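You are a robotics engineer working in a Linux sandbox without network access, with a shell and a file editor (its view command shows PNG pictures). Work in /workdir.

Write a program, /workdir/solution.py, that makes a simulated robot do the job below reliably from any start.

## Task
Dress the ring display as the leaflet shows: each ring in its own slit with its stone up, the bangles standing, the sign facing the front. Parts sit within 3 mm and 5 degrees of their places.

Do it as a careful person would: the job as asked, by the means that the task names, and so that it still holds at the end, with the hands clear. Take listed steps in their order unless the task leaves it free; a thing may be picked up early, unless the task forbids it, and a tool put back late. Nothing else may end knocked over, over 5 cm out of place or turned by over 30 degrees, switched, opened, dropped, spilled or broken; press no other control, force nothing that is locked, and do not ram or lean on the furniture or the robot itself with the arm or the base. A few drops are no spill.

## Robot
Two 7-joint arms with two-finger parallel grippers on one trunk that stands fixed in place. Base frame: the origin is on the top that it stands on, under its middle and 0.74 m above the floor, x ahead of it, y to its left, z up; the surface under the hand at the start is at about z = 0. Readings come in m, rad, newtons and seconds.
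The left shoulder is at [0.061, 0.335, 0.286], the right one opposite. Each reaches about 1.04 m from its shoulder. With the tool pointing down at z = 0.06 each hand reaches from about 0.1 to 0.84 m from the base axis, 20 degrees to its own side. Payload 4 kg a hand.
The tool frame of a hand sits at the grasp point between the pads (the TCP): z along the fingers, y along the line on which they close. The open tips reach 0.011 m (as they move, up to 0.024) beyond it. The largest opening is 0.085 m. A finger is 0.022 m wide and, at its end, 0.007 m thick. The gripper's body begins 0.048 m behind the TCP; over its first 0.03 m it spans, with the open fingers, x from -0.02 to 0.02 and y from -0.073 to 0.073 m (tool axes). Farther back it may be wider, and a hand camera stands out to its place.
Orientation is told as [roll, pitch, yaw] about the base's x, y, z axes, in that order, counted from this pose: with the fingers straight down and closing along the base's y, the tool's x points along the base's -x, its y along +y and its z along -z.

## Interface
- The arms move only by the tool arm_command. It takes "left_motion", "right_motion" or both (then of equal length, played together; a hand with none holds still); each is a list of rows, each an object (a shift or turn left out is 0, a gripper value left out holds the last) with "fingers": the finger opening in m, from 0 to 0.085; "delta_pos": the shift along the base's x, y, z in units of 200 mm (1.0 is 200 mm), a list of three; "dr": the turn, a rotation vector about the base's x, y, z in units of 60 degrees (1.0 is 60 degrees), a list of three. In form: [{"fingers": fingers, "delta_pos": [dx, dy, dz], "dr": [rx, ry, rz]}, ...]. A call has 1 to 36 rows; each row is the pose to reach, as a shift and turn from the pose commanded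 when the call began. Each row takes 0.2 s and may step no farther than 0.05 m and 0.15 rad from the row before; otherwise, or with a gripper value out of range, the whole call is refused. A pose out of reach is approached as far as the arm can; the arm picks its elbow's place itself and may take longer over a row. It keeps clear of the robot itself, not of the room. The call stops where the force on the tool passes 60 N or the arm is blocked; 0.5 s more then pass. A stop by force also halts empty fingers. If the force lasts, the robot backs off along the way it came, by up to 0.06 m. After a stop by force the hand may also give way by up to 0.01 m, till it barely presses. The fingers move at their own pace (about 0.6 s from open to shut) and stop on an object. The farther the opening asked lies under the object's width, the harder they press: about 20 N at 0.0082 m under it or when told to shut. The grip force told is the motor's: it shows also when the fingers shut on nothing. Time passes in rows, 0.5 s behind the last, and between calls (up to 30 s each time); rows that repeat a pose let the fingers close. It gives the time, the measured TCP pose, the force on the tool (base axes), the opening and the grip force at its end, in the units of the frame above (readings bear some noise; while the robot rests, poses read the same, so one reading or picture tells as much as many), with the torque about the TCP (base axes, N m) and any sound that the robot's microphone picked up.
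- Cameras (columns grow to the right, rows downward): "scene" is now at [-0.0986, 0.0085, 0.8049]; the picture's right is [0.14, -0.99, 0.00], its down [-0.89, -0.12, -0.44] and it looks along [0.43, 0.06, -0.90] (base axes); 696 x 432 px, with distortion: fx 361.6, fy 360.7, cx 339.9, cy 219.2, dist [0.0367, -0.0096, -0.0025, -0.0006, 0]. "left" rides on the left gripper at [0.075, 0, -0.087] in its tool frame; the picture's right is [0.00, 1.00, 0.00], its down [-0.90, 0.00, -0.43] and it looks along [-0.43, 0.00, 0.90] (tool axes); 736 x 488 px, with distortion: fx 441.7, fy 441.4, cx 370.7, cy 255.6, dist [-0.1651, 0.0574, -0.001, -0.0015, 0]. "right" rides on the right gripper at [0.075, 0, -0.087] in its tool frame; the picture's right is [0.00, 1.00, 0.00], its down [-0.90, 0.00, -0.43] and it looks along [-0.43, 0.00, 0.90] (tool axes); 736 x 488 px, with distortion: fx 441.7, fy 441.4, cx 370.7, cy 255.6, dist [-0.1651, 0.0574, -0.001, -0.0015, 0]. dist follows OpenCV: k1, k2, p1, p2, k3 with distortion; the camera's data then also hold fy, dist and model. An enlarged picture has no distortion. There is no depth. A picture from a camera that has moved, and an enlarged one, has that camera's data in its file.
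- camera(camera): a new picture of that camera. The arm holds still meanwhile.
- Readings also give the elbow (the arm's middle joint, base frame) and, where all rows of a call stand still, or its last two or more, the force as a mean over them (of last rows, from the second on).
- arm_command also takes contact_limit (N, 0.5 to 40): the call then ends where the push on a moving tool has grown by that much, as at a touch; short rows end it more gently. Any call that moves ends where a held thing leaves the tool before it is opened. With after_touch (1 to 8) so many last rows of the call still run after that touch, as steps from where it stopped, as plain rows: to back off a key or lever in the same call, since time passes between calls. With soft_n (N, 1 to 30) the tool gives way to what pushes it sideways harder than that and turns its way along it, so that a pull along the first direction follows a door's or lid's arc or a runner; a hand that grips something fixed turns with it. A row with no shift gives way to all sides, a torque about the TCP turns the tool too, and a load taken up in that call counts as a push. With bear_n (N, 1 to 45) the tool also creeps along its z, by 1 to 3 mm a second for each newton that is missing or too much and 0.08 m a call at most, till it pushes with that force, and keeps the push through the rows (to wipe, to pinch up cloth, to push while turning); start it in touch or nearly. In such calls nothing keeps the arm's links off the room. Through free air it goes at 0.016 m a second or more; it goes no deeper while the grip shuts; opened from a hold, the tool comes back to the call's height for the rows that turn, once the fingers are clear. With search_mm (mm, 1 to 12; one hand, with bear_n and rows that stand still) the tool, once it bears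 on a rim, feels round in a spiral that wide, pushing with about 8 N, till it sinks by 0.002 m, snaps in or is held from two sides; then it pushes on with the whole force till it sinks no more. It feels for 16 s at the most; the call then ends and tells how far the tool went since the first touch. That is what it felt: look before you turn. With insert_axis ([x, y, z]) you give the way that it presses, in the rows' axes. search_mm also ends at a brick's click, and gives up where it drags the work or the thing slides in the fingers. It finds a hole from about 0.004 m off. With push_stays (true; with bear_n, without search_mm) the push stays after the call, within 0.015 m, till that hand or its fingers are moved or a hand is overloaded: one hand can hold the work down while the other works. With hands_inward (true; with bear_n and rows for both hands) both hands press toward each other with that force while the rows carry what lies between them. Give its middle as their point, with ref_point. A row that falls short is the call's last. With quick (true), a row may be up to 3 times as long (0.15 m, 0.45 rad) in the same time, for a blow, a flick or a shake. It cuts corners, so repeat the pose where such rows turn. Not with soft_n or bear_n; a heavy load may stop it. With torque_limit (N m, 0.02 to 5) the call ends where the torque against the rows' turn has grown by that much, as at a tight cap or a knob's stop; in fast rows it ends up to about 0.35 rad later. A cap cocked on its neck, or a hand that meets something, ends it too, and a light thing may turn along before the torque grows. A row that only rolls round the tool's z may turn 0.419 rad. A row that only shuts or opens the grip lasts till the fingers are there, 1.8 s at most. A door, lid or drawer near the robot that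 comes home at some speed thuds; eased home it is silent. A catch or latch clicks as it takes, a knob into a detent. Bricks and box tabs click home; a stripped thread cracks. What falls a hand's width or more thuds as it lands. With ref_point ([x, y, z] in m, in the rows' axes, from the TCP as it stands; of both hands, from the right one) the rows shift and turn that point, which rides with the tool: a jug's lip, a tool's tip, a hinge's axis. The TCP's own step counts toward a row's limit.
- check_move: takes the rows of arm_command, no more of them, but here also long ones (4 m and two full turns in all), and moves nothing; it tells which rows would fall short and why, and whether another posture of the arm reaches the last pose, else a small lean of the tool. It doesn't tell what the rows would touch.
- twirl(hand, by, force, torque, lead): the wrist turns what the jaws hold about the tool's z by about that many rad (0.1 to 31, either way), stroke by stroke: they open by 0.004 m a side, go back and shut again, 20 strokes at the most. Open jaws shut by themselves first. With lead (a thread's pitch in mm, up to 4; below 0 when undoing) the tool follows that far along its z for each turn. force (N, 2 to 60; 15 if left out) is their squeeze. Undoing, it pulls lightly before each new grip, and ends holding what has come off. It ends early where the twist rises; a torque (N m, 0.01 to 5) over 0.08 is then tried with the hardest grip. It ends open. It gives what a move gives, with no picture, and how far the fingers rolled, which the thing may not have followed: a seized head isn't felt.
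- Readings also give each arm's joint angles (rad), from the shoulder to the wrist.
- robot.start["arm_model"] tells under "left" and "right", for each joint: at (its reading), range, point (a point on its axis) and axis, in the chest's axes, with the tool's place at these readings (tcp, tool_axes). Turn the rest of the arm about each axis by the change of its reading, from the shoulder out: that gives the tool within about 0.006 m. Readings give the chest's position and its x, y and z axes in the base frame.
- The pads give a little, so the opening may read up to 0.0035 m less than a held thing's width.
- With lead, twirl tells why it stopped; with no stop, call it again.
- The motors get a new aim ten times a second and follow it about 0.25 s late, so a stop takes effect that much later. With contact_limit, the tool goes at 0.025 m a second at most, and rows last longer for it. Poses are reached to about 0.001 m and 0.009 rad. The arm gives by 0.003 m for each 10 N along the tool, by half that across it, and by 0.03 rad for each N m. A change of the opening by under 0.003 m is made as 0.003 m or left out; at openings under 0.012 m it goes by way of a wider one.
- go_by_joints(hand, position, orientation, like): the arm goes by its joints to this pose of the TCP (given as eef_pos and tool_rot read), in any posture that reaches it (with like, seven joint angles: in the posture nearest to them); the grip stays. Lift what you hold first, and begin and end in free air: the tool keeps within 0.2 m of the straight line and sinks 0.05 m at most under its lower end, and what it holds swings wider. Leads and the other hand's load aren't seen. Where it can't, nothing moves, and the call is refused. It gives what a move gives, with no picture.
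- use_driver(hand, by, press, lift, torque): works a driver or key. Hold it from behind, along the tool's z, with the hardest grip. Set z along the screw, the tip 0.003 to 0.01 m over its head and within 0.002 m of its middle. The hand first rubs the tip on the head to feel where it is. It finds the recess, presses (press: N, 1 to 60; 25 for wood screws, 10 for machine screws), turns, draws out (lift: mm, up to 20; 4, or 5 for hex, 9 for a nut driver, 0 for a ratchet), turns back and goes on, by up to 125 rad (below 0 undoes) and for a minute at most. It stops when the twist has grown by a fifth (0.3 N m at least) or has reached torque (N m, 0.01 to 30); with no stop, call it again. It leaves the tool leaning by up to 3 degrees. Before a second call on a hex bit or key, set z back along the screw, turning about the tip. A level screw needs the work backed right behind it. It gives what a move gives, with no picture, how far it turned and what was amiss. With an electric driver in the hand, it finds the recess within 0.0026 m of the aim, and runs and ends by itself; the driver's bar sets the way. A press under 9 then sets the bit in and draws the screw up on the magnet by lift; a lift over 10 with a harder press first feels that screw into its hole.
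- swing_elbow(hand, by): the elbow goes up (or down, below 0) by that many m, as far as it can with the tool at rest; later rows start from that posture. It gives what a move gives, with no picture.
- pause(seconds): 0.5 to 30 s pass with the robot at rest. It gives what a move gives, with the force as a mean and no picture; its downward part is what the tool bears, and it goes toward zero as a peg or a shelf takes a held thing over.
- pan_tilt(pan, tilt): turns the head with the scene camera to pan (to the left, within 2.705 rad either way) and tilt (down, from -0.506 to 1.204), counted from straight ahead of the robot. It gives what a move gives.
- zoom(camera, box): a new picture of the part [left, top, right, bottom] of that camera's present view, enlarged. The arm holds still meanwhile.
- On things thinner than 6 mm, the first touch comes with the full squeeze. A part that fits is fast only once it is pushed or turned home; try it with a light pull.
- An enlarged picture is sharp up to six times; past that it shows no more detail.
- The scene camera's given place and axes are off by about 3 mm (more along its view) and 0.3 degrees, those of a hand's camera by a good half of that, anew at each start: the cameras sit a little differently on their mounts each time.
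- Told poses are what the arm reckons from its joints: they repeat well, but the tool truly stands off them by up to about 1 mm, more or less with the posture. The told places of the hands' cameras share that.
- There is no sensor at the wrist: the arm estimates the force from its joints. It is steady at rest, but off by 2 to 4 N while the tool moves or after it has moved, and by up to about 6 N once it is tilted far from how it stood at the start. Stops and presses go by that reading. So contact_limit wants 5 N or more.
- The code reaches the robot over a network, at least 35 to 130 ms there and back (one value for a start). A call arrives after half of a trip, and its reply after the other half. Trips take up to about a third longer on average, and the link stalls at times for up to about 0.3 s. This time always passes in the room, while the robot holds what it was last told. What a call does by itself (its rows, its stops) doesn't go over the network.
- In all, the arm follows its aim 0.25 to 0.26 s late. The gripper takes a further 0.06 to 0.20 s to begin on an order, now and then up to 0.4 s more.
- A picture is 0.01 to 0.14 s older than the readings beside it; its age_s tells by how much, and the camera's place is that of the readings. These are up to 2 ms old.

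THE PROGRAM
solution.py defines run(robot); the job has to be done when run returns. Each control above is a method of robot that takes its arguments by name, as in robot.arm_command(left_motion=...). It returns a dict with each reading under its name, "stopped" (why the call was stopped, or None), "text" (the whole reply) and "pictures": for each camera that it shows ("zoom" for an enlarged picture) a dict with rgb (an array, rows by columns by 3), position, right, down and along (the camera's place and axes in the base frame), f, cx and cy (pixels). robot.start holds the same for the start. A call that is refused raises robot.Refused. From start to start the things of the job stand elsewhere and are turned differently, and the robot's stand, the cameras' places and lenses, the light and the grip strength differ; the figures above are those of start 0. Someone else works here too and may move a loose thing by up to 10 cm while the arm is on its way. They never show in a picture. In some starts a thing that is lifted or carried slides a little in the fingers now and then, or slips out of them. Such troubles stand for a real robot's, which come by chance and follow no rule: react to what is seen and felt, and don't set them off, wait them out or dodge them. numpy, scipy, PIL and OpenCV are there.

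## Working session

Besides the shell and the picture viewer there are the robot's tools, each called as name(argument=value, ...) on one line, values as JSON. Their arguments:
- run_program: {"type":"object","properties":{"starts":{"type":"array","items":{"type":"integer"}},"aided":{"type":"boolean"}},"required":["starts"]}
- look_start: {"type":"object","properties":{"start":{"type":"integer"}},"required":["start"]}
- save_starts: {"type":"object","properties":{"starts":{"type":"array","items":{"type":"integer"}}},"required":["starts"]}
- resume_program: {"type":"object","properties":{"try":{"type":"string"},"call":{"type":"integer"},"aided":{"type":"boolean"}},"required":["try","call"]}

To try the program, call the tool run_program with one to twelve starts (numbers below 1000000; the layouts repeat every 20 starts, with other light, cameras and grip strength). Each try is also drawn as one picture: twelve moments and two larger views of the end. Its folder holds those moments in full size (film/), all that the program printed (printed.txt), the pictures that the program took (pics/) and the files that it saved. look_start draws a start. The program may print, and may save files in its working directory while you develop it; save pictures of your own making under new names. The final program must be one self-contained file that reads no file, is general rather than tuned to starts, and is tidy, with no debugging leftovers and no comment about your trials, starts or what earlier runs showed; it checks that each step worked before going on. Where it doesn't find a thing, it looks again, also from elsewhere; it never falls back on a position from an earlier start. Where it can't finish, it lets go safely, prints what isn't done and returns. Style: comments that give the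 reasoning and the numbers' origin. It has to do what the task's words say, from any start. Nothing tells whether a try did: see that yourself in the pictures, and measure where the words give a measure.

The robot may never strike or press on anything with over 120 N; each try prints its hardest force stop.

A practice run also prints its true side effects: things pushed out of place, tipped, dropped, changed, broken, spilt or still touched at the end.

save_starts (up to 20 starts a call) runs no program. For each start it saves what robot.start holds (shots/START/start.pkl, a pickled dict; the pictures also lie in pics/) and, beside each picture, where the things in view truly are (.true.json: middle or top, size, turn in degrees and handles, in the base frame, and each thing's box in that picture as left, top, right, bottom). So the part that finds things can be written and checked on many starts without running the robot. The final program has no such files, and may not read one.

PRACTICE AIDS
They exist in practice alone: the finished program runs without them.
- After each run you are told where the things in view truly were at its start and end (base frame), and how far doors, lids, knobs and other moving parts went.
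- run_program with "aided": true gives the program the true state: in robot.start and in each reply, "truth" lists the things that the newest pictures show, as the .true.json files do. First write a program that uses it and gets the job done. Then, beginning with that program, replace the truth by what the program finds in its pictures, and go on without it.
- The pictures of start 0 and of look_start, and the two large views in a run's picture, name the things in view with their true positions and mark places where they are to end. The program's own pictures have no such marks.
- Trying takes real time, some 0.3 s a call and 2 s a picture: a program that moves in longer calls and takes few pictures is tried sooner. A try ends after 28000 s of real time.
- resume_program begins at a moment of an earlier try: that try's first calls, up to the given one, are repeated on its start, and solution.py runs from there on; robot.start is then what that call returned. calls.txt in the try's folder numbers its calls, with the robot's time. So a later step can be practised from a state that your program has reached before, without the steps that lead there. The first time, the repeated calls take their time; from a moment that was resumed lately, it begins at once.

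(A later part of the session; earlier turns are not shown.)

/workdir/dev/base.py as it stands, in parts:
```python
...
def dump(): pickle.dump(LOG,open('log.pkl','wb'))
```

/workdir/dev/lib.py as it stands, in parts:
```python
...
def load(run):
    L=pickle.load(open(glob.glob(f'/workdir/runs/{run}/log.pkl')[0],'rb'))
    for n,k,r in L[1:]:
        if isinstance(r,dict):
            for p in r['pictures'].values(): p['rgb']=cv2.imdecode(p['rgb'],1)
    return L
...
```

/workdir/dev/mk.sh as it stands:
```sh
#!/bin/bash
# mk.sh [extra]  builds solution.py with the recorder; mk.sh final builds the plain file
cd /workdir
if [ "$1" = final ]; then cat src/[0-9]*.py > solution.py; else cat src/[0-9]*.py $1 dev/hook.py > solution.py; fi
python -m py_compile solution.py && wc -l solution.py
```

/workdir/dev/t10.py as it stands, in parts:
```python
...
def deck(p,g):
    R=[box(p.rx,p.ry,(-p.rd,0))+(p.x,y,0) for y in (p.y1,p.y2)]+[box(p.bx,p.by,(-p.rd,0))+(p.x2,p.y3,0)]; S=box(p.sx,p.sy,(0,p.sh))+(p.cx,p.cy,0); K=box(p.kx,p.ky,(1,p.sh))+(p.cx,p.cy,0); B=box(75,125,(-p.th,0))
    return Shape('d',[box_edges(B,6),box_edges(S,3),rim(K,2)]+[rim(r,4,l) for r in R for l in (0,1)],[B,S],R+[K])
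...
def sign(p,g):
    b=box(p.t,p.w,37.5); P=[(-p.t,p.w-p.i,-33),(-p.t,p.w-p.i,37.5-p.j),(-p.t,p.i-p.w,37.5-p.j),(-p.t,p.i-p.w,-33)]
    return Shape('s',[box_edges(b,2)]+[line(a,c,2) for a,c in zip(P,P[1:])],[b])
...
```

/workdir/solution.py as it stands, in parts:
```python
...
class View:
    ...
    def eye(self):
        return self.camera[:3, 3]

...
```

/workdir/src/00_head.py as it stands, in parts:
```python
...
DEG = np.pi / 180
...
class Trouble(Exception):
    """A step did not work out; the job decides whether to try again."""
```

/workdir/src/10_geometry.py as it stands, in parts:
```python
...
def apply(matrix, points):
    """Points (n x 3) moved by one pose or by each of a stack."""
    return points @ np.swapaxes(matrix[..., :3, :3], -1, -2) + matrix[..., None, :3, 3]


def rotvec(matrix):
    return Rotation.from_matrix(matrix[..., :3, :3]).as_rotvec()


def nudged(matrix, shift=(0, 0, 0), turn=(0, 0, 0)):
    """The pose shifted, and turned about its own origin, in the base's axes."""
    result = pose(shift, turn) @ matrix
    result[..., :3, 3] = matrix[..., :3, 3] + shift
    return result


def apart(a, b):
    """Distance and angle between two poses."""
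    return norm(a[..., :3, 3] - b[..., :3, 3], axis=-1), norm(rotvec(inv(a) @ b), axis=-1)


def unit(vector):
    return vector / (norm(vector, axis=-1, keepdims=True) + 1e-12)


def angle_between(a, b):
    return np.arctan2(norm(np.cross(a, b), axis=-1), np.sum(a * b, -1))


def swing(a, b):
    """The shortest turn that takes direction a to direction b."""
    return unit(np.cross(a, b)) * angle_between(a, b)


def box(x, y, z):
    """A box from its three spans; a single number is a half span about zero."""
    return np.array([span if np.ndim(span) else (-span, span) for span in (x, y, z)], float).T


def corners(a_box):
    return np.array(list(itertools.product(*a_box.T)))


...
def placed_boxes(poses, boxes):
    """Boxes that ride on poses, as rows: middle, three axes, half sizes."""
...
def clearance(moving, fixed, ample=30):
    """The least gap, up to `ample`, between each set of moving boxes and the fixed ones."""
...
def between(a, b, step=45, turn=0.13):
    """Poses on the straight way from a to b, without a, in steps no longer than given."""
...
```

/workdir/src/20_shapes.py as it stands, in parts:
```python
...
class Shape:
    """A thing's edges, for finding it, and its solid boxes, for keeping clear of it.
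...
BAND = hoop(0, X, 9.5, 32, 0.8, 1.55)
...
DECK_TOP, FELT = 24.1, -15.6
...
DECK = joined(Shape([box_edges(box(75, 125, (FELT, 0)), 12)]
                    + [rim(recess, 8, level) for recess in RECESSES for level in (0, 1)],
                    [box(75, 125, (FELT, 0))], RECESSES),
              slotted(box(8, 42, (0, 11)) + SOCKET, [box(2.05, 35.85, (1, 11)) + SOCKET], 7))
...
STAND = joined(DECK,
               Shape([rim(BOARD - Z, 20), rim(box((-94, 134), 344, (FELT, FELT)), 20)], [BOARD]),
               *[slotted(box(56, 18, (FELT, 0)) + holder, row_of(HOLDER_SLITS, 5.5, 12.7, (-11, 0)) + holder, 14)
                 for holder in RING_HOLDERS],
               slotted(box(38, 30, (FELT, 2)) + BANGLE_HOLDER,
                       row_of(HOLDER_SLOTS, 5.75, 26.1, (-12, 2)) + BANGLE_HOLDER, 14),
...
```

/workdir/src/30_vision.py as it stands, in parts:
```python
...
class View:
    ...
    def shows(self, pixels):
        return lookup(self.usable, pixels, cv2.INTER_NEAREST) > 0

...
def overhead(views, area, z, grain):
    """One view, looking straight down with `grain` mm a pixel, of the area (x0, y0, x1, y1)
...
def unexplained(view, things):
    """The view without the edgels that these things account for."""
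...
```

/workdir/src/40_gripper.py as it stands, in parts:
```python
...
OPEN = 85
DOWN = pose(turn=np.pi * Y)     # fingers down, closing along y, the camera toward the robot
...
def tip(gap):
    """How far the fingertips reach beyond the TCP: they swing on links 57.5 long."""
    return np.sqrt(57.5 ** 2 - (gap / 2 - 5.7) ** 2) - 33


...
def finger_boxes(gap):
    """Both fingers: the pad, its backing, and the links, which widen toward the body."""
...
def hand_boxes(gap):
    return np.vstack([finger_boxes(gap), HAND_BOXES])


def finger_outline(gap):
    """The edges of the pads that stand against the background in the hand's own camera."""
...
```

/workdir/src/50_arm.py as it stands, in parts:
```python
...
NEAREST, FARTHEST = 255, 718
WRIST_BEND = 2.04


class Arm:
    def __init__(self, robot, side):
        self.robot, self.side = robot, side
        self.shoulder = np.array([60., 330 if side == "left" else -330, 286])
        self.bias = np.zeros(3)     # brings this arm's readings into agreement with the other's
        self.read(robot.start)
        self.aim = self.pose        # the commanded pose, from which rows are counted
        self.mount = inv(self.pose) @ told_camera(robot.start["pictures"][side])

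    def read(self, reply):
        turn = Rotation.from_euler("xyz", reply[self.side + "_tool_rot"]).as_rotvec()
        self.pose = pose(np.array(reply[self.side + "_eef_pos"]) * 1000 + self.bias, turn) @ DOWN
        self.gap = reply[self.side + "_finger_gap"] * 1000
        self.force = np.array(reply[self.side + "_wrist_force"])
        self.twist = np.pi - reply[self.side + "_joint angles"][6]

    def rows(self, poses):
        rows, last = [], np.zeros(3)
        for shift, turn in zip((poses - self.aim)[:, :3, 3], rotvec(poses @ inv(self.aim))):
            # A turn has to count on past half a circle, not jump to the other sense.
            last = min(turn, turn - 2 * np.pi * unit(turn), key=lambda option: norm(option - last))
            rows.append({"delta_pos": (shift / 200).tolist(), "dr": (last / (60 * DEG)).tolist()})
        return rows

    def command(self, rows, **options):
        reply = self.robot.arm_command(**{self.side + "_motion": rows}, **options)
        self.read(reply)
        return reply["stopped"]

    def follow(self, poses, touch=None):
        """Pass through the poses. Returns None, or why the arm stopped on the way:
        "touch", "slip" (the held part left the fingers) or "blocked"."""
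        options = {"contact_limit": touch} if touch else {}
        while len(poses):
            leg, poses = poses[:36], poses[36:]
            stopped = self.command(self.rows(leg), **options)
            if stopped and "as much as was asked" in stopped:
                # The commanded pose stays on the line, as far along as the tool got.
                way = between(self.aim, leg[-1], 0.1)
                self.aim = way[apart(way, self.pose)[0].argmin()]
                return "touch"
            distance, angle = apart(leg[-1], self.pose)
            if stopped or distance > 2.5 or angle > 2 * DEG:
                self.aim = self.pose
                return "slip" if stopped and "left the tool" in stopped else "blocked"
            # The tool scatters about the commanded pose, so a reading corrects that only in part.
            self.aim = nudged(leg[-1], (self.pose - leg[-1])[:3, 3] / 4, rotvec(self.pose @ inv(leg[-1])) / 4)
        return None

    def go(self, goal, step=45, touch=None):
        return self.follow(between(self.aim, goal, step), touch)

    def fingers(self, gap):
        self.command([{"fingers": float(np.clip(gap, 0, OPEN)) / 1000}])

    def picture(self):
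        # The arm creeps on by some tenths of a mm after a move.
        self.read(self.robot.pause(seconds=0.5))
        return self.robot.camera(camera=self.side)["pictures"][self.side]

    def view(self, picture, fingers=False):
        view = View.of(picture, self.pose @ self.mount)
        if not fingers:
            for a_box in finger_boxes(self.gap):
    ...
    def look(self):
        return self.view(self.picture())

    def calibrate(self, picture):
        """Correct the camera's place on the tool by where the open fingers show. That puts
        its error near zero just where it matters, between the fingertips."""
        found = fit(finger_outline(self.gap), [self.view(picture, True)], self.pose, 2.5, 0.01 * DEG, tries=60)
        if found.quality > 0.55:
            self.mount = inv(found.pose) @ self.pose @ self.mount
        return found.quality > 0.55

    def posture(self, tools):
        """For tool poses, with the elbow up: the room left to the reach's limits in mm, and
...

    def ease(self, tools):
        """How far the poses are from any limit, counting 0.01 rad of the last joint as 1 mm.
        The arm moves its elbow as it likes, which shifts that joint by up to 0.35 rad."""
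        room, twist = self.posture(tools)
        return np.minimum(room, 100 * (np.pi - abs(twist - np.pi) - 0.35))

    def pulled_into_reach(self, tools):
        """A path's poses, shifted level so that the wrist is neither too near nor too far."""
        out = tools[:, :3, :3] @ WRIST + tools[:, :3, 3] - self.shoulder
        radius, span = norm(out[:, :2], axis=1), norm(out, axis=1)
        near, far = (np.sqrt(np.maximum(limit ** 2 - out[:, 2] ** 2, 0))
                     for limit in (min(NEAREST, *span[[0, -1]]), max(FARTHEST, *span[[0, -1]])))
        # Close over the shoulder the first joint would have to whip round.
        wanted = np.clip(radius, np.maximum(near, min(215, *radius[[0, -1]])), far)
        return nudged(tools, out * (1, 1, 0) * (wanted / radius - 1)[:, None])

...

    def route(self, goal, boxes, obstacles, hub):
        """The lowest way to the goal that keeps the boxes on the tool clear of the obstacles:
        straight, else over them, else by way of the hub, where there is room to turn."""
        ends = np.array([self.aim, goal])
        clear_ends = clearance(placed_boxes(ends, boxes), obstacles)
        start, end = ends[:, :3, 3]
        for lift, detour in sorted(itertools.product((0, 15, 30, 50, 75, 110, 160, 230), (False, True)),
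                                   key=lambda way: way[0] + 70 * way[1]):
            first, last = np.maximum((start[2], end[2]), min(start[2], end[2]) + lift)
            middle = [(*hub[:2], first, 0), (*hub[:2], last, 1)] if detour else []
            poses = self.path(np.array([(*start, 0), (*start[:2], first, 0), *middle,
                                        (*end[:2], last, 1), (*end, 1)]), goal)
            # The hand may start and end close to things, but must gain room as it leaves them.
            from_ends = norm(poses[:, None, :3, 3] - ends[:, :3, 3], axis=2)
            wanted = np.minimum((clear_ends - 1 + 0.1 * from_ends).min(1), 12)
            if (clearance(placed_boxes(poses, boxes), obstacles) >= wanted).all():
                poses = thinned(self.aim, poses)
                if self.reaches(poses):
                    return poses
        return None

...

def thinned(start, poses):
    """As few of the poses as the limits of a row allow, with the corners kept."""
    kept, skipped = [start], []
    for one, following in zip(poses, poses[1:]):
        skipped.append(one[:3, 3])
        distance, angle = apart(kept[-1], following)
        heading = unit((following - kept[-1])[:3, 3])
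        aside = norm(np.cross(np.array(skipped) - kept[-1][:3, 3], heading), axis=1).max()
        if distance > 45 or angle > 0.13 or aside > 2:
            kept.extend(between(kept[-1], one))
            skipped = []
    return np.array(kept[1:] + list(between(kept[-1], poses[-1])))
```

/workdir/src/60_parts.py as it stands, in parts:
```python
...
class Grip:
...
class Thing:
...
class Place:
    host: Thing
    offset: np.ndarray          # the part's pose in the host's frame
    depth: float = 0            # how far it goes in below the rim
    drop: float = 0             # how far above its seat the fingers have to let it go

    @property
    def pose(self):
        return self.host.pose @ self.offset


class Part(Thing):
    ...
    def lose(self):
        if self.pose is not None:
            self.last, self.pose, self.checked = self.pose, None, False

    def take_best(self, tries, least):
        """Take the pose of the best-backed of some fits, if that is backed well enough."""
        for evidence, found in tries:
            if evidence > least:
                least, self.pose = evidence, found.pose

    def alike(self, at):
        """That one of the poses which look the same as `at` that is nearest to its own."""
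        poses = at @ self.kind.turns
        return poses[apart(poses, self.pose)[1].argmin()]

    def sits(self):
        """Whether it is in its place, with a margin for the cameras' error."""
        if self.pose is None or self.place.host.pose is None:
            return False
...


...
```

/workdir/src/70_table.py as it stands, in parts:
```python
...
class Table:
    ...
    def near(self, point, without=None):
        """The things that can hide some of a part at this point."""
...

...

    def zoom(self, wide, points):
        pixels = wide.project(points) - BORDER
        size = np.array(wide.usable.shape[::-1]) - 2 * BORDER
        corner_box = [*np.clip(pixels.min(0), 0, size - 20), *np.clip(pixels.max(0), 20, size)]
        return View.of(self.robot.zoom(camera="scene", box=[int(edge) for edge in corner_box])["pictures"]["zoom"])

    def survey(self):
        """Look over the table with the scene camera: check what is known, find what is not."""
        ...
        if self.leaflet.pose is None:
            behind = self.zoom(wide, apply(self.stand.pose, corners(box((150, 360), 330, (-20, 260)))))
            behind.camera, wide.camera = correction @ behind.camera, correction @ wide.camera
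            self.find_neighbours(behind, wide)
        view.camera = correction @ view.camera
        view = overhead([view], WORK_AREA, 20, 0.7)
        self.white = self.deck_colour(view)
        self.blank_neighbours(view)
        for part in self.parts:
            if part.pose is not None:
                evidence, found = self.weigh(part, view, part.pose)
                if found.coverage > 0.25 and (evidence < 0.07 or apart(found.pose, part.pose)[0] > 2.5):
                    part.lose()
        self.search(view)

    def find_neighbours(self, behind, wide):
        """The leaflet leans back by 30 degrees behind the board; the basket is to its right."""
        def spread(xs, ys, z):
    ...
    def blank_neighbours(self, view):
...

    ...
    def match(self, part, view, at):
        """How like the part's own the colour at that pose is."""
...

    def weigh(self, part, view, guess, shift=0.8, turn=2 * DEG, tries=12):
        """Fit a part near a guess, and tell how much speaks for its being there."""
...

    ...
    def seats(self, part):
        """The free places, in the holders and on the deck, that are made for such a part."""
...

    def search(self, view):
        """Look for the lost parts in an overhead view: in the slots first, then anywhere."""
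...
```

```bash
cd /workdir && python - <<'E'
t=open('src/70_table.py').read()
t=t.replace('''        for part in self.parts:
            if part.pose is None and part.colour:
                part.take_best([self.weigh(part, view, seat.pose) for seat in self.seats(part)
                                if self.match(part, view, seat.pose) > 0.4], 0.15)
        for part in self.parts:
            if part.pose is None:
                rest = unexplained(view, [Thing("deck", DECK, self.stand.pose)]
                                   + [other for other in self.parts if other.pose is not None])
''','''        view = unexplained(view, [Thing("deck", DECK, self.stand.pose)])
        for part in self.parts:
            if part.pose is None and part.kind.homes:
                part.take_best([self.weigh(part, view, seat.pose) for seat in self.seats(part)
                                if self.match(part, view, seat.pose) > 0.4], 0.15)
        for part in self.parts:
            if part.pose is None:
                rest = unexplained(view, [other for other in self.parts if other.pose is not None])
''')
open('src/70_table.py','w').write(t)

a=open('src/50_arm.py').read()
a=a.replace('''        self.bias = np.zeros(3)     # brings this arm's readings into agreement with the other's
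        self.read(robot.start)
''','''        self.bias = np.zeros(3)     # brings this arm's readings into agreement with the stand's pose
        self.calibrated = self.parked = False
        self.load = self.hold = None    # the part in the fingers, and its pose in the tool frame
        self.failed = []            # tool poses that did not work out
        self.read(robot.start)
''')
a=a.replace('''        self.twist = np.pi - reply[self.side + "_joint angles"][6]
''','''        self.twist = np.pi - reply[self.side + "_joint angles"][6]
        if self.load:
            self.load.pose = self.pose @ self.hold

    def shift(self, by):
        """Take the tool to stand elsewhere than its readings say."""
        self.bias, self.pose, self.aim = self.bias + by, nudged(self.pose, by), nudged(self.aim, by)

    def body(self, tools):
        """The boxes of the hand and its load at each of the tool poses."""
        parts = [placed_boxes(tools @ self.hold, self.load.shape.solids)] if self.load else []
        return np.concatenate([placed_boxes(tools, hand_boxes(self.gap))] + parts, axis=-3)
''')
a=a.replace('''        reply = self.robot.arm_command(**{self.side + "_motion": rows}, **options)
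        self.read(reply)
''','''        try:
            reply = self.robot.arm_command(**{self.side + "_motion": rows}, **options)
        except self.robot.Refused as refusal:
            raise Trouble(f"the {self.side} arm refused: {refusal}") from None
        self.read(reply)
''')
b=a.index('    def follow('); c=a.index('    def fingers(')
a=a[:b]+'''    def follow(self, poses, touch=None):
        """Pass through the poses. Returns whether a touch of that many N ended it early."""
        options = {"contact_limit": touch} if touch else {}
        self.parked = False
        while len(poses):
            leg, poses = poses[:36], poses[36:]
            stopped = self.command(self.rows(leg), **options)
            touched = bool(stopped) and "as much as was asked" in stopped
            distance, angle = apart(leg[-1], self.pose)
            lost = touched or stopped or distance > (4 if touch else 2.5) or angle > 2 * DEG
            if touched:
                # The commanded pose stays on the line, as far along as the tool got.
                way = between(self.aim, leg[-1], 0.1)
                self.aim = way[apart(way, self.pose)[0].argmin()]
            elif lost:
                self.aim = self.pose
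            else:
                # The tool scatters about the commanded pose, so a reading corrects that only in part.
                share = 0 if touch else 0.25
                self.aim = nudged(leg[-1], share * (self.pose - leg[-1])[:3, 3], share * rotvec(self.pose @ inv(leg[-1])))
            if self.load and (self.gap < self.shut_at / 2 or stopped and "left the tool" in stopped):
                part, self.load = self.load, None
                part.lose()
                raise Trouble(f"the {part.name} slipped out of the fingers")
            if touched:
                return True
            if lost:
                raise Trouble(f"the {self.side} arm stopped short: {stopped or 'out of reach'}")
        return False

    def go(self, goal, step=45, touch=None):
        return self.follow(between(self.aim, goal, step), touch)

'''+a[c:]
a=a.replace('''        found = fit(finger_outline(self.gap), [self.view(picture, True)], self.pose, 2.5, 0.01 * DEG, tries=60)
        if found.quality > 0.55:
            self.mount = inv(found.pose) @ self.pose @ self.mount
        return found.quality > 0.55
''','''        found = fit(finger_outline(self.gap), [self.view(picture, True)], self.pose, 2.5, 0.01 * DEG, tries=60)
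        if found.quality > 0.55:
            self.mount = inv(found.pose) @ self.pose @ self.mount
        return found.quality > 0.55
''')
b=a.index('    def ease('); c=a.index('    def pulled_into_reach(')
a=a[:b]+'''    def effort(self, tools):
        """What speaks against tool poses: nearness to the arm's limits, and earlier failures.
        The arm moves its elbow as it likes, which shifts the last joint by up to 0.35 rad."""
        room, twist = self.posture(tools)
        ease = np.minimum(room, 100 * (np.pi - abs(twist - np.pi) - 0.35))
        cost = np.where(ease > 0, np.maximum(50 - ease, 0) / 8 + 0.3 * abs(twist - np.pi), np.inf)
        for failure in self.failed:
            distance, angle = apart(failure, tools)
            cost += 5 * np.exp(-(distance / 50) ** 2 - (angle / (25 * DEG)) ** 2)
        return cost

'''+a[c:]
a=a.replace('''    def route(self, goal, boxes, obstacles, hub):
        """The lowest way to the goal that keeps the boxes on the tool clear of the obstacles:
        straight, else over them, else by way of the hub, where there is room to turn."""
        ends = np.array([self.aim, goal])
        clear_ends = clearance(placed_boxes(ends, boxes), obstacles)
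''','''    def route(self, goal, obstacles):
        """The lowest way to the goal that keeps the hand and its load clear of the obstacles:
        straight, else over them, else by way of the hub, where there is room to turn."""
        ends = np.array([self.aim, goal])
        clear_ends = clearance(self.body(ends), obstacles, 13)
''').replace("(*hub[:2], first, 0), (*hub[:2], last, 1)","(*HUB, first, 0), (*HUB, last, 1)").replace("clearance(placed_boxes(poses, boxes), obstacles) >= wanted","clearance(self.body(poses), obstacles, 13) >= wanted")
a=a.replace('''WRIST_BEND = 2.04
''','''WRIST_BEND = 2.04
HUB = (330, 0)      # well within the reach of both arms
''')
a=a.replace('''            kept.extend(between(kept[-1], one))
            skipped = []
''','''            kept.extend(between(kept[-1], one))
            skipped = []
''')
b=a.index('def thinned(')
a=a[:b]+'''def thinned(start, poses):
    """As few of the poses as the limits of a row allow. The arm cuts corners, so these come twice."""
    kept, skipped = [start], []
    for one, following in zip(poses, poses[1:]):
        skipped.append(one[:3, 3])
        distance, angle = apart(kept[-1], following)
        heading = unit((following - kept[-1])[:3, 3])
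        aside = norm(np.cross(np.array(skipped) - kept[-1][:3, 3], heading), axis=1).max()
        if distance > 45 or angle > 0.13 or aside > 2:
            corner = angle_between((one - kept[-1])[:3, 3], (following - one)[:3, 3]) > 45 * DEG
            kept.extend(list(between(kept[-1], one)) + [one] * int(corner))
            skipped = []
    return np.array(kept[1:] + list(between(kept[-1], poses[-1])))


'''
open('src/50_arm.py','w').write(a)
E
cat > src/80_planner.py <<'E'
# ---------------------------------------------------------------- choosing grips

@dataclass
class Plan:
    """An arm and a grip, with the part's poses, among its look-alikes, that the grip refers to."""
    arm: Arm
    grip: Grip
    start: np.ndarray
    goal: np.ndarray
    place: Place = None
    handed_by: "Plan" = None    # the other arm's share: it brings the part to `start`


def hand_room(tools, gap, obstacles):
    """The room round a hand at these poses. It is taken 2 mm back, since it may well end
    near the ground, but not near a wall."""
    return clearance(placed_boxes(tools @ pose(-2 * Z), hand_boxes(gap)), obstacles, 5)


def opening(tool, width, obstacles):
    """As wide an opening round a part as its neighbours allow."""
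    gaps = [min(width + 2 * spare, OPEN) for spare in (6, 5, 4, 3, 2)]
    rooms = [hand_room(tool[None], gap, obstacles)[0] for gap in gaps]
    return next(gap for gap, room in zip(gaps, rooms) if room > min(2.5, rooms[-1] - 0.4))


class Planner:
    def __init__(self, table, arms):
        self.table, self.arms = table, arms

    def rate(self, part, poses, grips, steepest=45 * DEG):
        """The cost of each arm's holding the part at each pose by each grip; inf where it cannot."""
        tools = (poses[:, None] @ np.array([grip.tool for grip in grips])).reshape(-1, 4, 4)
        widths = np.tile([grip.width for grip in grips], len(poses))
        lean = angle_between(tools[:, :3, 2], -Z)
        costs = np.full((len(self.arms), len(tools)), np.inf)
        upright = lean < steepest
        if upright.any():
            costs[:, upright] = [arm.effort(tools[upright]) + (lean[upright] / (15 * DEG)) ** 2 for arm in self.arms]
        obstacles, possible = self.table.obstacles(part), np.isfinite(costs).any(0)
        for width in set(widths[possible]):
            which = possible & (widths == width)
            room = hand_room(tools[which], width + 4, obstacles)
            costs[:, which] += np.where(room > 1, 1.5 * (5 - room), np.inf)
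        return costs.reshape(len(self.arms), len(poses), len(grips))

    def ends(self, part, places, grips):
        """For each arm and grip the least cost of putting the part in one of the places,
        with the part's pose and the place for that."""
        turns = part.kind.turns
        poses = np.vstack([nudged(place.pose, place.drop * Z) @ turns for place in places])
        costs = self.rate(part, poses, grips) + np.repeat([place.cost for place in places], len(turns))[:, None]
        best = costs.argmin(1)
        return costs.min(1), poses[best], np.array(places)[best // len(turns)]

    def plan(self, part, places, handover=True):
        """The best way to bring the part to one of the places, or None."""
        grips, poses = part.kind.grips, part.pose @ part.kind.turns
        costs = self.rate(part, poses, grips)
        # An arm that is at work goes on, unless the other does clearly better.
        taking = costs.min(1) + [grip.cost for grip in grips] + [[2 * arm.parked] for arm in self.arms]
        starts = poses[costs.argmin(1)]
        putting, goals, chosen = self.ends(part, places, grips)
        if np.isfinite(taking + putting).any():
            arm, grip = best = np.unravel_index((taking + putting).argmin(), taking.shape)
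            return Plan(self.arms[arm], grips[grip], starts[best], goals[best], chosen[best])
        if not handover:
            return None
        both = taking[:, :, None] + (putting + [grip.cost for grip in grips])[::-1, None]
        for rank in np.argsort(both, axis=None)[:60]:
            giver, first, second = np.unravel_index(rank, both.shape)
            taker = 1 - giver
            if np.isinf(both[giver, first, second]):
                break
            meeting = self.meeting(part, giver, grips[first], grips[second])
            if meeting is not None:
                return Plan(self.arms[taker], grips[second], meeting, goals[taker, second], chosen[taker, second],
                            Plan(self.arms[giver], grips[first], starts[giver, first], meeting))
        return None

    def meeting(self, part, giver, first, second):
        """A pose in the air at which one hand can take the part from the other, or None.
        The hands form a V, each leaning toward its own side."""
        ways = first.tool[:3, 2], second.tool[:3, 2]
        hands = placed_boxes(second.tool[None], hand_boxes(second.width + 10)), placed_boxes(first.tool, hand_boxes(first.width + 8))
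        if not 60 * DEG < angle_between(*ways) < 120 * DEG or clearance(*hands, 5)[0] < 2.5:
            return None
        up, left = -unit(ways[0] + ways[1]), unit(ways[1] - ways[0]) * np.sign(self.arms[giver].shoulder[1])
        level = np.eye(4)
        level[:3, :3] = [np.cross(left, up), left, up]
        poses = np.array([pose((x, y, z), turn * DEG * Z) @ level for x in (260, 310, 360) for y in (-70, 0, 70)
                          for z in (90, 120, 160, 200) for turn in (-25, 0, 25)])
        costs = self.rate(part, poses, [first, second], 65 * DEG)
        costs = costs[giver, :, 0] + costs[1 - giver, :, 1] + poses[:, 2, 3] / 40
        # Both hands need room to come and go.
        obstacles = self.table.obstacles(part)
        for grip in (first, second):
            costs[clearance(placed_boxes(poses @ grip.tool, hand_boxes(OPEN)), obstacles, 20) < 15] = np.inf
        return poses[costs.argmin()] if np.isfinite(costs).any() else None

    def refuges(self, part):
        """Where a part can wait: in a free slot of its holder, or lying in the open on the felt."""
        stand = self.table.stand
        places = [seat for seat in self.table.seats(part) if seat.host is stand and part.kind.homes]
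        spots = pose([(x, y, FELT + 3) for x in range(-50, 101, 25) for y in range(-300, 301, 25)])
        room = clearance(placed_boxes(stand.pose @ spots, box(1, 1, 1)[None] + 2 * Z * 0), self.table.clutter(part), 110)
        room -= 0.03 * norm(apply(stand.pose, spots[:, :3, 3])[:, :2] - HUB, axis=1)
        for spot in np.argsort(-room)[:3]:
            if room[spot] > part.shape.radius - 5:
                places += [Place(stand, nudged(spots[spot], -3 * Z) @ rest, cost=4) for rest in part.kind.rests]
        return places


E
cat > src/90_job.py <<'E'
# ---------------------------------------------------------------- the job

TOUCH = 6       # N; the force reading wanders by up to 4 while the tool moves


class Job:
    def __init__(self, robot):
        self.table = Table(robot)
        self.arms = [Arm(robot, side) for side in ("left", "right")]
        self.planner = Planner(self.table, self.arms)

    # ---- getting about

    def other(self, arm):
        return self.arms[arm is self.arms[0]]

    def obstacles(self, arm, without=None):
        other = self.other(arm)
        return np.vstack([self.table.obstacles(without or arm.load), placed_boxes(other.pose, hand_boxes(other.gap))])

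    def travel(self, arm, goal):
        poses = arm.route(goal, self.obstacles(arm))
        if poses is None:
            arm.failed.append(goal)
            raise Trouble(f"no way for the {arm.side} arm")
        arm.follow(poses)

    def park(self, arm):
        """High at its own side, out of the way of the other arm and of the scene camera."""
        for x, y, z, turn in itertools.product((240, 300), (455, 380), (450,), (np.pi, 0)):
            if not arm.parked:
                poses = arm.route(pose((x, np.sign(arm.shoulder[1]) * y, z), turn * Z) @ DOWN, self.obstacles(arm))
                if poses is not None:
                    arm.follow(poses)
                    arm.parked = True
        if not arm.parked:
            raise Trouble(f"the {arm.side} arm cannot get out of the way")

    def wake(self, arm):
        """Before an arm's first work its camera is checked against its fingers and the deck."""
        if not arm.calibrated:
            self.park(self.other(arm))
            arm.fingers(OPEN)
            self.travel(arm, self.table.stand.pose @ pose((-10, 0, 75), np.pi * Z) @ DOWN)
            for gap in (OPEN, 60, 40):
                arm.fingers(gap)
                picture = arm.picture()
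                if arm.calibrate(picture):
                    break
            arm.calibrated = self.anchor(arm, arm.view(picture), 5)
            if not arm.calibrated:
                raise Trouble(f"the {arm.side} camera does not make out the deck")

    # ---- seeing

    def hiding(self, arm, point, without):
        """What may hide something near a point from an arm's camera."""
        other = self.other(arm)
        hand = [] if other.parked else [Thing("hand", Shape([BAND], finger_boxes(other.gap)), other.pose)]
        return self.table.near(point, without) + hand

    def anchor(self, arm, view, slack=1.2):
        """Bring the view and the arm's readings into agreement with the stand, if enough of it shows."""
        stand = self.table.stand
        others = [part for part in self.table.parts if part.pose is not None and norm((part.pose - arm.pose)[:3, 3]) < 250]
        found = fit(STAND, [view], stand.pose, slack, 0.25 * DEG, others, tries=int(10 * slack))
        if found.quality < 0.45 or found.coverage < 0.08:
            return False
        correction = stand.pose @ inv(found.pose)
        view.camera = correction @ view.camera
        arm.shift((correction @ arm.pose - arm.pose)[:3, 3])
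        return True

    def see(self, arm, part, views, shift, turn):
        """Measure a part in an arm's views; it is lost if it is not there."""
        found = fit(part.shape, views, part.pose, shift, turn, self.hiding(arm, part.pose[:3, 3], part), tries=60)
        if found.quality < part.kind.least or found.coverage < 0.1:
            part.missed.append(part.pose[:3, 3])
            part.lose()
            raise Trouble(f"the {part.name} is not where it was")
        part.pose, part.checked = found.pose, True

    def see_load(self, arm, view):
        """Measure how the part lies in the fingers. They fix it sideways, but it can slide between them."""
        part = arm.load
        fits = [fit(part.shape, [view], arm.pose @ arm.hold, (slide, 0.6, slide), np.array([1.5, tilt, 1.5]) * DEG,
                    tries=tries, axes=arm.pose[:3, :3]) for slide, tilt, tries in ((1, 2, 24), (6, 12, 90))]
        found = fits[int(fits[1].score > fits[0].score + 0.03)]
        if found.quality < part.kind.least:
            raise Trouble(f"the {part.name} is not to be seen between the fingers")
        arm.hold, part.pose = inv(arm.pose) @ found.pose, found.pose

    def find_lost(self):
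        """Survey the table; then go over it with a hand's camera for what is still missing."""
        for arm in self.arms:
            self.park(arm)
        self.table.survey()
        lost = [part for part in self.table.parts if part.pose is None]
        last = np.reshape([part.last[:2, 3] for part in lost if part.last is not None] or HUB, (-1, 2))
        spots = sorted(itertools.product((220, 400), range(-450, 451, 180)), key=lambda spot: norm(last - spot, axis=1).min())
        for x, y in spots:
            if all(part.pose is not None for part in lost):
                return
            self.search_from(x, y)

    def search_from(self, x, y):
        tools = pose((x, y, 190), np.arange(8)[:, None] * np.pi / 4 * Z) @ DOWN
        costs = np.array([arm.effort(tools) + 2 * arm.parked for arm in self.arms])
        costs[:, hand_room(tools, OPEN, self.table.obstacles()) < 5] = np.inf
        if np.isfinite(costs).any():
            which, tool = np.unravel_index(costs.argmin(), costs.shape)
            arm = self.arms[which]
            self.wake(arm)
            self.park(self.other(arm))
            arm.fingers(OPEN)
            self.travel(arm, tools[tool])
            view = overhead([arm.look()], (x - 220, y - 220, x + 220, y + 220), 20, 0.7)
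            self.table.blank_neighbours(view)
            self.table.search(view)

    # ---- handling

    def approach(self, arm, part, grip):
        """Come up to the part in two steps, measuring it at each. Returns the tool's pose for the grip."""
        gap = opening(part.pose @ grip.tool, grip.width, self.obstacles(arm, part))
        arm.fingers(gap)
        # How far the tool has to stand back for the fingertips to be clear of the part.
        clear = tip(gap) - apply(inv(grip.tool), np.vstack([corners(solid) for solid in part.shape.solids]))[:, 2].min()
        clear = min(clear, 25) + 5
        self.travel(arm, part.pose @ grip.tool @ pose(-(clear + 28) * Z))
        views = [arm.look()]
        self.anchor(arm, views[0])
        self.see(arm, part, views, *((1.5, 4 * DEG) if part.checked else (3, 7 * DEG)))
        if not part.sits():
            part.pose = part.alike(part.pose)
            self.check_room(arm, part, part.pose @ grip.tool, gap)
            arm.go(part.pose @ grip.tool @ pose(-clear * Z), 15)
            self.see(arm, part, views + [arm.look()], 1, 3 * DEG)
        return part.pose @ grip.tool

    def check_room(self, arm, part, tool, gap):
        if hand_room(tool[None], gap, self.obstacles(arm, part))[0] < 0.3:
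            arm.failed.append(tool)
            raise Trouble(f"no room for the fingers at the {part.name}")

    def grasp(self, arm, part, grip, tool):
        # The fingertips swing forward as they shut.
        swing_out = tip(grip.width) - tip(arm.gap)
        touched = arm.go(tool @ pose((swing_out + 2.5) * grip.flat * Z), 2, TOUCH)
        short = (inv(arm.pose) @ tool)[2, 3]
        if touched and short > 1.5:
            arm.go(arm.aim @ pose(-20 * Z), 10)
            arm.failed.append(tool)
            part.lose()
            raise Trouble(f"the fingers met something on their way to the {part.name}")
        if touched or grip.flat:
            arm.go(arm.aim @ pose(((inv(arm.aim) @ arm.pose)[2, 3] - swing_out - 0.5) * Z))
        gap = arm.gap
        arm.fingers(0)
        if not grip.width - max(3.5, 0) < arm.gap < grip.width + 2 or arm.gap < 0.8:
            arm.fingers(gap)
            arm.go(arm.aim @ pose(-25 * Z), 10)
            arm.failed.append(tool)
            part.checked = False
            raise Trouble(f"the fingers did not shut on the {part.name} as they should")
        # The fingers centre the part and square it to themselves.
        closing = inv(part.pose) @ arm.pose
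        hold = pose(turn=swing(inv(closing)[:3, :3] @ grip.tool[:3, 1], Y)) @ inv(closing)
        hold[:3, 3] = inv(closing)[:3, 3]
        hold[1, 3] = inv(grip.tool)[1, 3]
        arm.load, arm.hold, arm.shut_at, part.checked = part, hold, arm.gap, False

    def lift(self, arm):
        """Slowly out of its slot, then above whatever may lie about."""
        part = arm.load
        lowest = apply(part.pose, corners(part.shape.bounds))[:, 2].min()
        arm.go(nudged(arm.aim, 14 * Z), 4)
        arm.go(nudged(arm.aim, max(44 - lowest, 22) * Z - 14 * Z), 15)

    def take(self, plan, part):
        part.pose = plan.start
        tool = self.approach(plan.arm, part, plan.grip)
        if not part.sits():
            self.grasp(plan.arm, part, plan.grip, tool)

    def release(self, arm):
        part, tool = arm.load, arm.pose
        gap = opening(tool, arm.gap + 1, self.obstacles(arm))
        arm.load = None
        arm.fingers(max(gap, 13))
        arm.go(arm.aim @ pose(-30 * Z), 10)

    def put(self, arm, place, goal):
        """Bring the load into the place, let it go and see how it sits."""
        part = arm.load
        part.pose, held = goal, part.pose
        turn = inv(place.pose) @ part.alike(place.pose)
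        part.pose = held

        def tool_at(height):
            return nudged(place.pose @ turn, height * Z) @ inv(arm.hold)

        hover = place.depth + 12
        self.travel(arm, tool_at(hover))
        for attempt in range(6):
            view = arm.look()
            self.anchor(arm, view)
            self.see_load(arm, view)
            turn = inv(place.pose) @ part.alike(place.pose)
            self.check_room(arm, part, tool_at(place.drop), arm.gap + 4)
            distance, angle = apart(arm.pose, tool_at(hover))
            if (distance > 3 or angle > 3 * DEG) and attempt < 3:
                arm.go(tool_at(hover), 10)
                continue
            arm.go(tool_at(place.depth + 3), 5)
            arm.go(tool_at(place.drop - (0 if place.drop else 3)), 1.5, TOUCH)
            if part.pose[2, 3] < place.pose[2, 3] + place.drop + 2.2:
                break
            arm.go(nudged(arm.aim, (place.pose - part.pose)[2, 3] * Z + hover * Z), 5)
        else:
            arm.failed.append(tool_at(0))
            raise Trouble(f"the {part.name} does not go in")
        self.release(arm)
        part.pose = nudged(part.pose, -place.drop * Z)
        view = arm.look()
        self.anchor(arm, view)
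        self.see(arm, part, [view], 1.2, 3 * DEG)

    def move(self, part, plan):
        first = plan.handed_by or plan
        for arm in {plan.arm, first.arm}:
            self.wake(arm)
        self.park(self.other(first.arm))
        self.take(first, part)
        if not first.arm.load:
            return
        self.lift(first.arm)
        if plan.handed_by:
            self.hand_over(part, first.arm, plan)
        self.put(plan.arm, plan.place, plan.goal)

    def hand_over(self, part, giver, plan):
        self.travel(giver, plan.start @ inv(giver.hold))
        self.see_load(giver, giver.look())
        giver.load = None
        try:
            self.grasp(plan.arm, part, plan.grip, self.approach(plan.arm, part, plan.grip))
        finally:
            giver.load = part
        self.release(giver)
        self.park(giver)

    def dress(self, part):
        plan = self.planner.plan(part, [part.place]) or self.planner.plan(part, self.planner.refuges(part), False)
        if plan is None:
            raise Trouble(f"no grip on the {part.name}")
        self.move(part, plan)

    def put_down(self):
        for arm in self.arms:
            if arm.load:
                part = arm.load
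                places = self.planner.refuges(part)
                costs, goals, chosen = self.planner.ends(part, places, [Grip(inv(arm.hold), arm.gap)])
                which = self.arms.index(arm)
                if np.isfinite(costs[which, 0]):
                    self.put(arm, chosen[which, 0], goals[which, 0])

    def undone(self):
        return [part for part in self.table.parts if not (part.checked and part.sits())]

    def run(self):
        for _ in range(30):
            try:
                self.put_down()
                if not self.undone():
                    self.find_lost()
                    if not self.undone():
                        return
                if any(part.pose is None for part in self.table.parts):
                    self.find_lost()
                if self.undone()[0].pose is None:
                    break
                self.dress(self.undone()[0])
            except Trouble as trouble:
                print(trouble)
        print("Not done:", ", ".join(part.name for part in self.undone()))


def run(robot):
    Job(robot).run()
E
python - <<'E'
t=open('/workdir/src/70_table.py').read()
t=t.replace('''    def zoom(self, wide''','''    def clutter(self, without):
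        """The obstacles that stand above the felt."""
        solids = self.obstacles(without)
        return solids[solids[:, 0, 2] > DECK_TOP + FELT]

    def zoom(self, wide''')
open('/workdir/src/70_table.py','w').write(t)
p=open('/workdir/src/60_parts.py').read()
p=p.replace('''to let it go

''','''to let it go
    cost: float = 0

''')
open('/workdir/src/60_parts.py','w').write(p)
p=open('/workdir/src/80_planner.py').read().replace("box(1, 1, 1)[None] + 2 * Z * 0","box(1, 1, 1)[None]"); open('/workdir/src/80_planner.py','w').write(p)
E
cat > dev/hook.py <<'E'


# ---- development only
import pickle as _pk, time as _tm, traceback as _tb
_EV = []
class _Rec:
    def __init__(s, robot): s._r = robot; s.start = robot.start; s.Refused = robot.Refused; s.log = [('start', {}, robot.start)]; s.t = 0
    def __getattr__(s, name):
        def call(**kw):
            try: r = getattr(s._r, name)(**kw)
            except s.Refused as e:
                s.log.append((name, kw, 'REFUSED ' + str(e))); _note('REFUSED', name, e); raise
            q = dict(r); s.t = r.get('time', s.t)
            q['pictures'] = {k: dict(p, rgb=cv2.imencode('.png', p['rgb'])[1]) for k, p in (r.get('pictures') or {}).items() if name in ('camera', 'zoom')}
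            s.log.append((name, kw, q))
            if name == 'check_move' and 'fall short' in r['text']: _note('  check:', r['text'][:260].replace('\n', ' '))
            return r
        return call
def _sh(T): return 'None' if T is None else '(%.1f %.1f %.1f|%.1f %.1f %.1f)' % (*T[:3, 3], *Rotation.from_matrix(T[:3, :3]).as_euler('xyz', True))
def _note(*a): _EV.append('%4d %6.1f ' % (len(_REC.log) - 1, _REC.t) + ' '.join(map(str, a))); open('events.txt', 'a').write(_EV[-1] + '\n')
def _wrap(cls, name, after=None, before=None):
    f = getattr(cls, name)
    def g(self, *a, **k):
        b = before(self, *a, **k) if before else None
        if isinstance(b, str): _note(b)
        try: r = f(self, *a, **k)
        except Trouble as e:
            if not hasattr(e, 'told'): e.told = 1; _note('TROUBLE', e)
            raise
        if after:
            m = after(self, r, b, *a, **k)
            if m: _note(m)
        return r
    setattr(cls, name, g)
_fit = fit; _FITS = []
def fit(shape, views, guesses, *a, **k):
    r = _fit(shape, views, guesses, *a, **k); _FITS.append(r); return r
_q = lambda i=-1: 'q%.2f c%.2f s%.2f' % (_FITS[i].quality, _FITS[i].coverage, _FITS[i].score)
def _rel(part):
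    if part.pose is None or part.place.host.pose is None: return ''
    d = inv(part.alike(part.place.pose)) @ part.pose
    return 'off ' + _sh(d) if norm(d[:3, 3]) < 30 else ''
_wrap(Job, 'move', before=lambda s, p, pl: 'MOVE %s %s %s w%.0f c%.1f tool %s -> %s %s' % (p.name, _sh(p.pose), pl.arm.side, pl.grip.width, pl.grip.cost, _sh((pl.handed_by or pl).start @ (pl.handed_by or pl).grip.tool @ DOWN), _sh(pl.goal @ pl.grip.tool @ DOWN), ('HANDOVER at ' + _sh(pl.start) if pl.handed_by else '') + ('' if pl.place is p.place else ' REFUGE')))
_wrap(Job, 'anchor', after=lambda s, r, b, arm, *a: '  anchor %s %s %s bias %s' % (arm.side, r, _q(), arm.bias.round(1)))
_wrap(Job, 'see', before=lambda s, arm, p, *a: p.pose, after=lambda s, r, b, arm, p, *a: '  see %s %s d %s %s %s' % (p.name, _sh(p.pose), _sh(inv(b) @ p.pose), _q(), _rel(p)))
_wrap(Job, 'see_load', before=lambda s, arm, v: arm.hold, after=lambda s, r, b, arm, v: '  load d %s %s / %s %s' % (_sh(inv(b) @ arm.hold), _q(-2), _q(), _rel(arm.load)))
_wrap(Job, 'grasp', after=lambda s, r, b, arm, p, g, t: '  grasp gap %.1f err %s' % (arm.gap, _sh(inv(t) @ arm.pose)))
_wrap(Job, 'release', before=lambda s, arm: '  release %s F %s' % (_rel(arm.load), arm.force))
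_wrap(Job, 'travel'); _wrap(Job, 'park'); _wrap(Job, 'put'); _wrap(Job, 'dress')
_wrap(Arm, 'follow', after=lambda s, r, b, *a, **k: '  touch F %s %s' % (s.force, _rel(s.load) if s.load else '') if r else None)
_wrap(Arm, 'calibrate', after=lambda s, r, b, p: '  calibrate %s %s %s' % (s.side, _q(), s.mount[:3, 3].round(2)))
_wrap(Table, 'survey', after=lambda s, r, b: 'SURVEY ' + _sh(s.stand.pose) + ' ' + '; '.join('%s %s' % (p.name, _sh(p.pose)) for p in s.parts if not p.checked))
_wrap(Part, 'lose', before=lambda s: '  lose %s %s' % (s.name, _q() if _FITS else ''))
_run = run
def run(robot):
    global _REC
    np.set_printoptions(precision=1, suppress=True, linewidth=200)
    _REC = _Rec(robot); t = _tm.time(); open('events.txt', 'w')
    try: _run(_REC)
    except Exception: _note(_tb.format_exc()); raise
    finally:
        _note('END real %.0f cpu %.0f' % (_tm.time() - t, _tm.process_time()))
        if not getattr(robot, 'replay', 0): _pk.dump(_REC.log, open('log.pkl', 'wb'))
E
dev/mk.sh && cat > dev/t18.py <<'E'
from lib import *
import t15
E
cat > dev/t18.py <<'E'
from lib import *
# planner on the true layouts
def world(s):
    st=pickle.load(open(f'/workdir/shots/{s}/start.pkl','rb')); tr=json.load(open(f'/workdir/shots/{s}/pics/000_scene.true.json'))['things']
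    J=Job(types.SimpleNamespace(start=st)); return J,tr
def fake(s):
    L=load(f'010_start{s}'); Zs=[r for n,k,r in L if n=='zoom']; sc=[r for n,k,r in L if n=='camera' and k['camera']=='scene'][0]; q=Zs[1:]+Zs[:1]
    return types.SimpleNamespace(start=L[0][2],pan_tilt=lambda **k:0,camera=lambda **k:sc,zoom=lambda **k:q.pop(0))
eul=lambda T:np.r_[T[:3,3],Rotation.from_matrix(T[:3,:3]).as_euler('xyz',True)].round().astype(int)
for s in map(int,sys.argv[1:]):
    J=Job(fake(s)); J.table.survey(); print(s)
    for p in J.table.parts:
        for it in range(2):
            t=time.time(); pl=J.planner.plan(p,[p.place]) or J.planner.plan(p,J.planner.refuges(p),False)
            if pl is None: print('  ',p.name,'NONE'); break
            f=pl.handed_by or pl
            print('  ',p.name,f.arm.side,f.grip.width,f.grip.cost,eul(f.start@f.grip.tool@DOWN),eul(f.goal@f.grip.tool@DOWN),'%.1fs'%(time.time()-t),'' if pl.place is p.place else 'REFUGE')
            if pl.handed_by: print('      ->',pl.arm.side,pl.grip.width,eul(pl.start@pl.grip.tool@DOWN),eul(pl.goal@pl.grip.tool@DOWN))
            p.pose=pl.place.pose
            for a in J.arms: a.parked=a is not pl.arm
            if pl.place is p.place: break
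E
cd dev; python t18.py 24 29 34
```

```text
1658 solution.py
24
   frame right 44.7 0.0 [185 210  38   0   0 -48] [ 257  -18   50    0    0 -180] 0.0s 
   frame right 44.7 0.0 [ 233   89   38    1    0 -180] [ 257  -85   50    0    0 -180] 0.0s 
   pad right 39 0.0 [342 243  43   0   1 -59] [ 257  -18   61    0    0 -180] 0.0s 
   pad right 39 0.0 [ 385   94   42    0    1 -104] [ 257  -85   61    0    0 -180] 0.0s 
   orange ring left 12.4 0.0 [ 249 -285   60    3    4 -179] [ 226  -18   77    0    0 -180] 0.0s 
   red ring right 12.4 1.0 [ 283 -351   59   -1  -12  180] [ 251  -18   76    0  -12 -180] 0.0s 
   pink ring NONE
   pearl ring left 10 0.0 [ 221 -351   61    1    4  180] [ 289  -18   77    0    0 -180] 0.0s 
   black ring left 12.4 0.0 [ 221 -285   60    1    5 -178] [ 226  -85   77    0    0 -180] 0.0s 
   purple ring left 12.4 0.0 [ 249 -351   60    1    4 -179] [ 247  -85   77    0    0 -180] 0.0s 
   green ring left 12.4 0.0 [ 279 -286   60    0   -2  179] [ 268  -85   77    0    0 -180] 0.0s 
   blue ring left 12.4 0.0 [ 193 -351   60    0    4 -177] [ 289  -85   77    0    0 -180] 0.0s 
   block right 70 1.0 [ 354 -411   38    0  -12  -90] [ 257 -168   50    0  -12  -90] 0.0s 
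   gold bangle right 6 0 [ 373 -304   85   -1   -3  -90] [ 241 -163  104    0   -9  -90] 0.0s 
   silver bangle right 6 0 [ 335 -304   85   -2   -3  -89] [ 273 -167  104    0   -3  -90] 0.0s 
   sign right 3 0.0 [391 -62  91  -3   1 -89] [ 323 -169  106    0    0  -90] 0.0s 
29
   frame left 44.7 0.0 [244  81  38   1   0 172] [ 207  -13   50    0    0 -180] 0.0s 
   frame right 44.7 0.0 [138 205  38   0   0 179] [ 207  -80   50    0    0 -180] 0.0s 
   pad right 39 0.0 [ 240  281   39    4   -6 -120] [ 207  -13   61    0    0 -180] 0.0s 
   pad right 39 0.0 [332 108  43  -1   1 -94] [ 207  -80   61    0    0 -180] 0.0s 
   orange ring left 12.4 0.0 [ 199 -281   60    0    4 -175] [ 175  -13   77    0    0 -180] 0.0s 
   red ring left 12.4 0.0 [ 227 -345   60    0    5 -178] [ 196  -13   77    0    0 -180] 0.0s 
   pink ring left 12.4 1.0 [ 147 -282   60   -2   -8 -179] [ 222  -13   76    0  -12 -180] 0.0s 
   pearl ring left 10 1.0 [ 176 -346   61    0   -9 -177] [ 243  -13   77    0  -12 -180] 0.0s 
   black ring left 12.4 0.0 [ 171 -281   60    0    4 -176] [ 176  -80   77    0    0 -180] 0.0s 
   purple ring left 12.4 0.0 [ 199 -345   60    1    4 -177] [ 197  -80   77    0    0 -180] 0.0s 
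   green ring left 12.4 0.0 [ 227 -280   60    1    4 -178] [ 218  -80   77    0    0 -180] 0.0s 
   blue ring left 12.4 2.0 [ 153 -346   59    0  -22 -179] [ 247  -80   75    0  -24 -180] 0.0s 
   block left 58 0.0 [ 350 -387   42    0   24   83] [ 204 -164   53    0   24 -180] 0.0s 
   gold bangle left 6 0 [ 323 -296   85    2    6   90] [ 191 -164  105    0    0   90] 0.0s 
   silver bangle left 6 0 [ 285 -298   85    2    3   90] [ 223 -164  105    0    0   90] 0.0s 
   sign left 3 0.0 [340 -56  91   3  -1  91] [ 273 -164  106    0    0   90] 0.0s 
34
   frame right 44.7 0.0 [ 243  263   39    1    0 -157] [256  83  50   0   0 180] 0.0s 
   frame right 44.7 0.0 [158 179  38  -1  -9   1] [256  16  50   0   0 180] 0.0s 
   pad right 39 0.0 [ 361  219   42    0    1 -158] [256  83  61   0   0 180] 0.0s 
   pad left 39 0.0 [ 428  326   40   -1   -8 -170] [256  16  61   0   0 180] 0.0s 
   orange ring left 12.4 0.0 [ 247 -184   60    2    4 -177] [224  83  77   0   0 180] 0.0s 
   red ring left 12.4 0.0 [ 276 -250   59    0   -1  178] [245  83  77   0   0 180] 0.0s 
   pink ring left 12.4 0.0 [ 190 -182   60    3    4  180] [266  83  77   0   0 180] 0.0s 
   pearl ring left 10 0.0 [ 218 -249   61    2    4 -178] [287  83  77   0   0 180] 0.0s 
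   black ring left 12.4 0.0 [ 218 -185   60    1    4 -177] [224  16  77   0   0 180] 0.0s 
   purple ring left 12.4 0.0 [ 247 -249   60    2    3 -179] [245  16  77   0   0 180] 0.0s 
   green ring NONE
   blue ring left 12.4 0.0 [ 190 -249   60    1    3 -177] [287  16  77   0   0 180] 0.0s 
   block right 70 1.0 [ 394 -339   36    0    0   88] [255 -68  48   0   0 -90] 0.0s 
   gold bangle right 6 0 [ 370 -205   85   -1    0  -90] [239 -68 105   0   0 -90] 0.0s 
   silver bangle right 6 0 [ 333 -205   85   -2    0  -90] [271 -68 105   0   0 -90] 0.0s 
   sign right 3 0.0 [389  39  91  -4   0 -90] [321 -68 106   0   0 -90] 0.0s 
```

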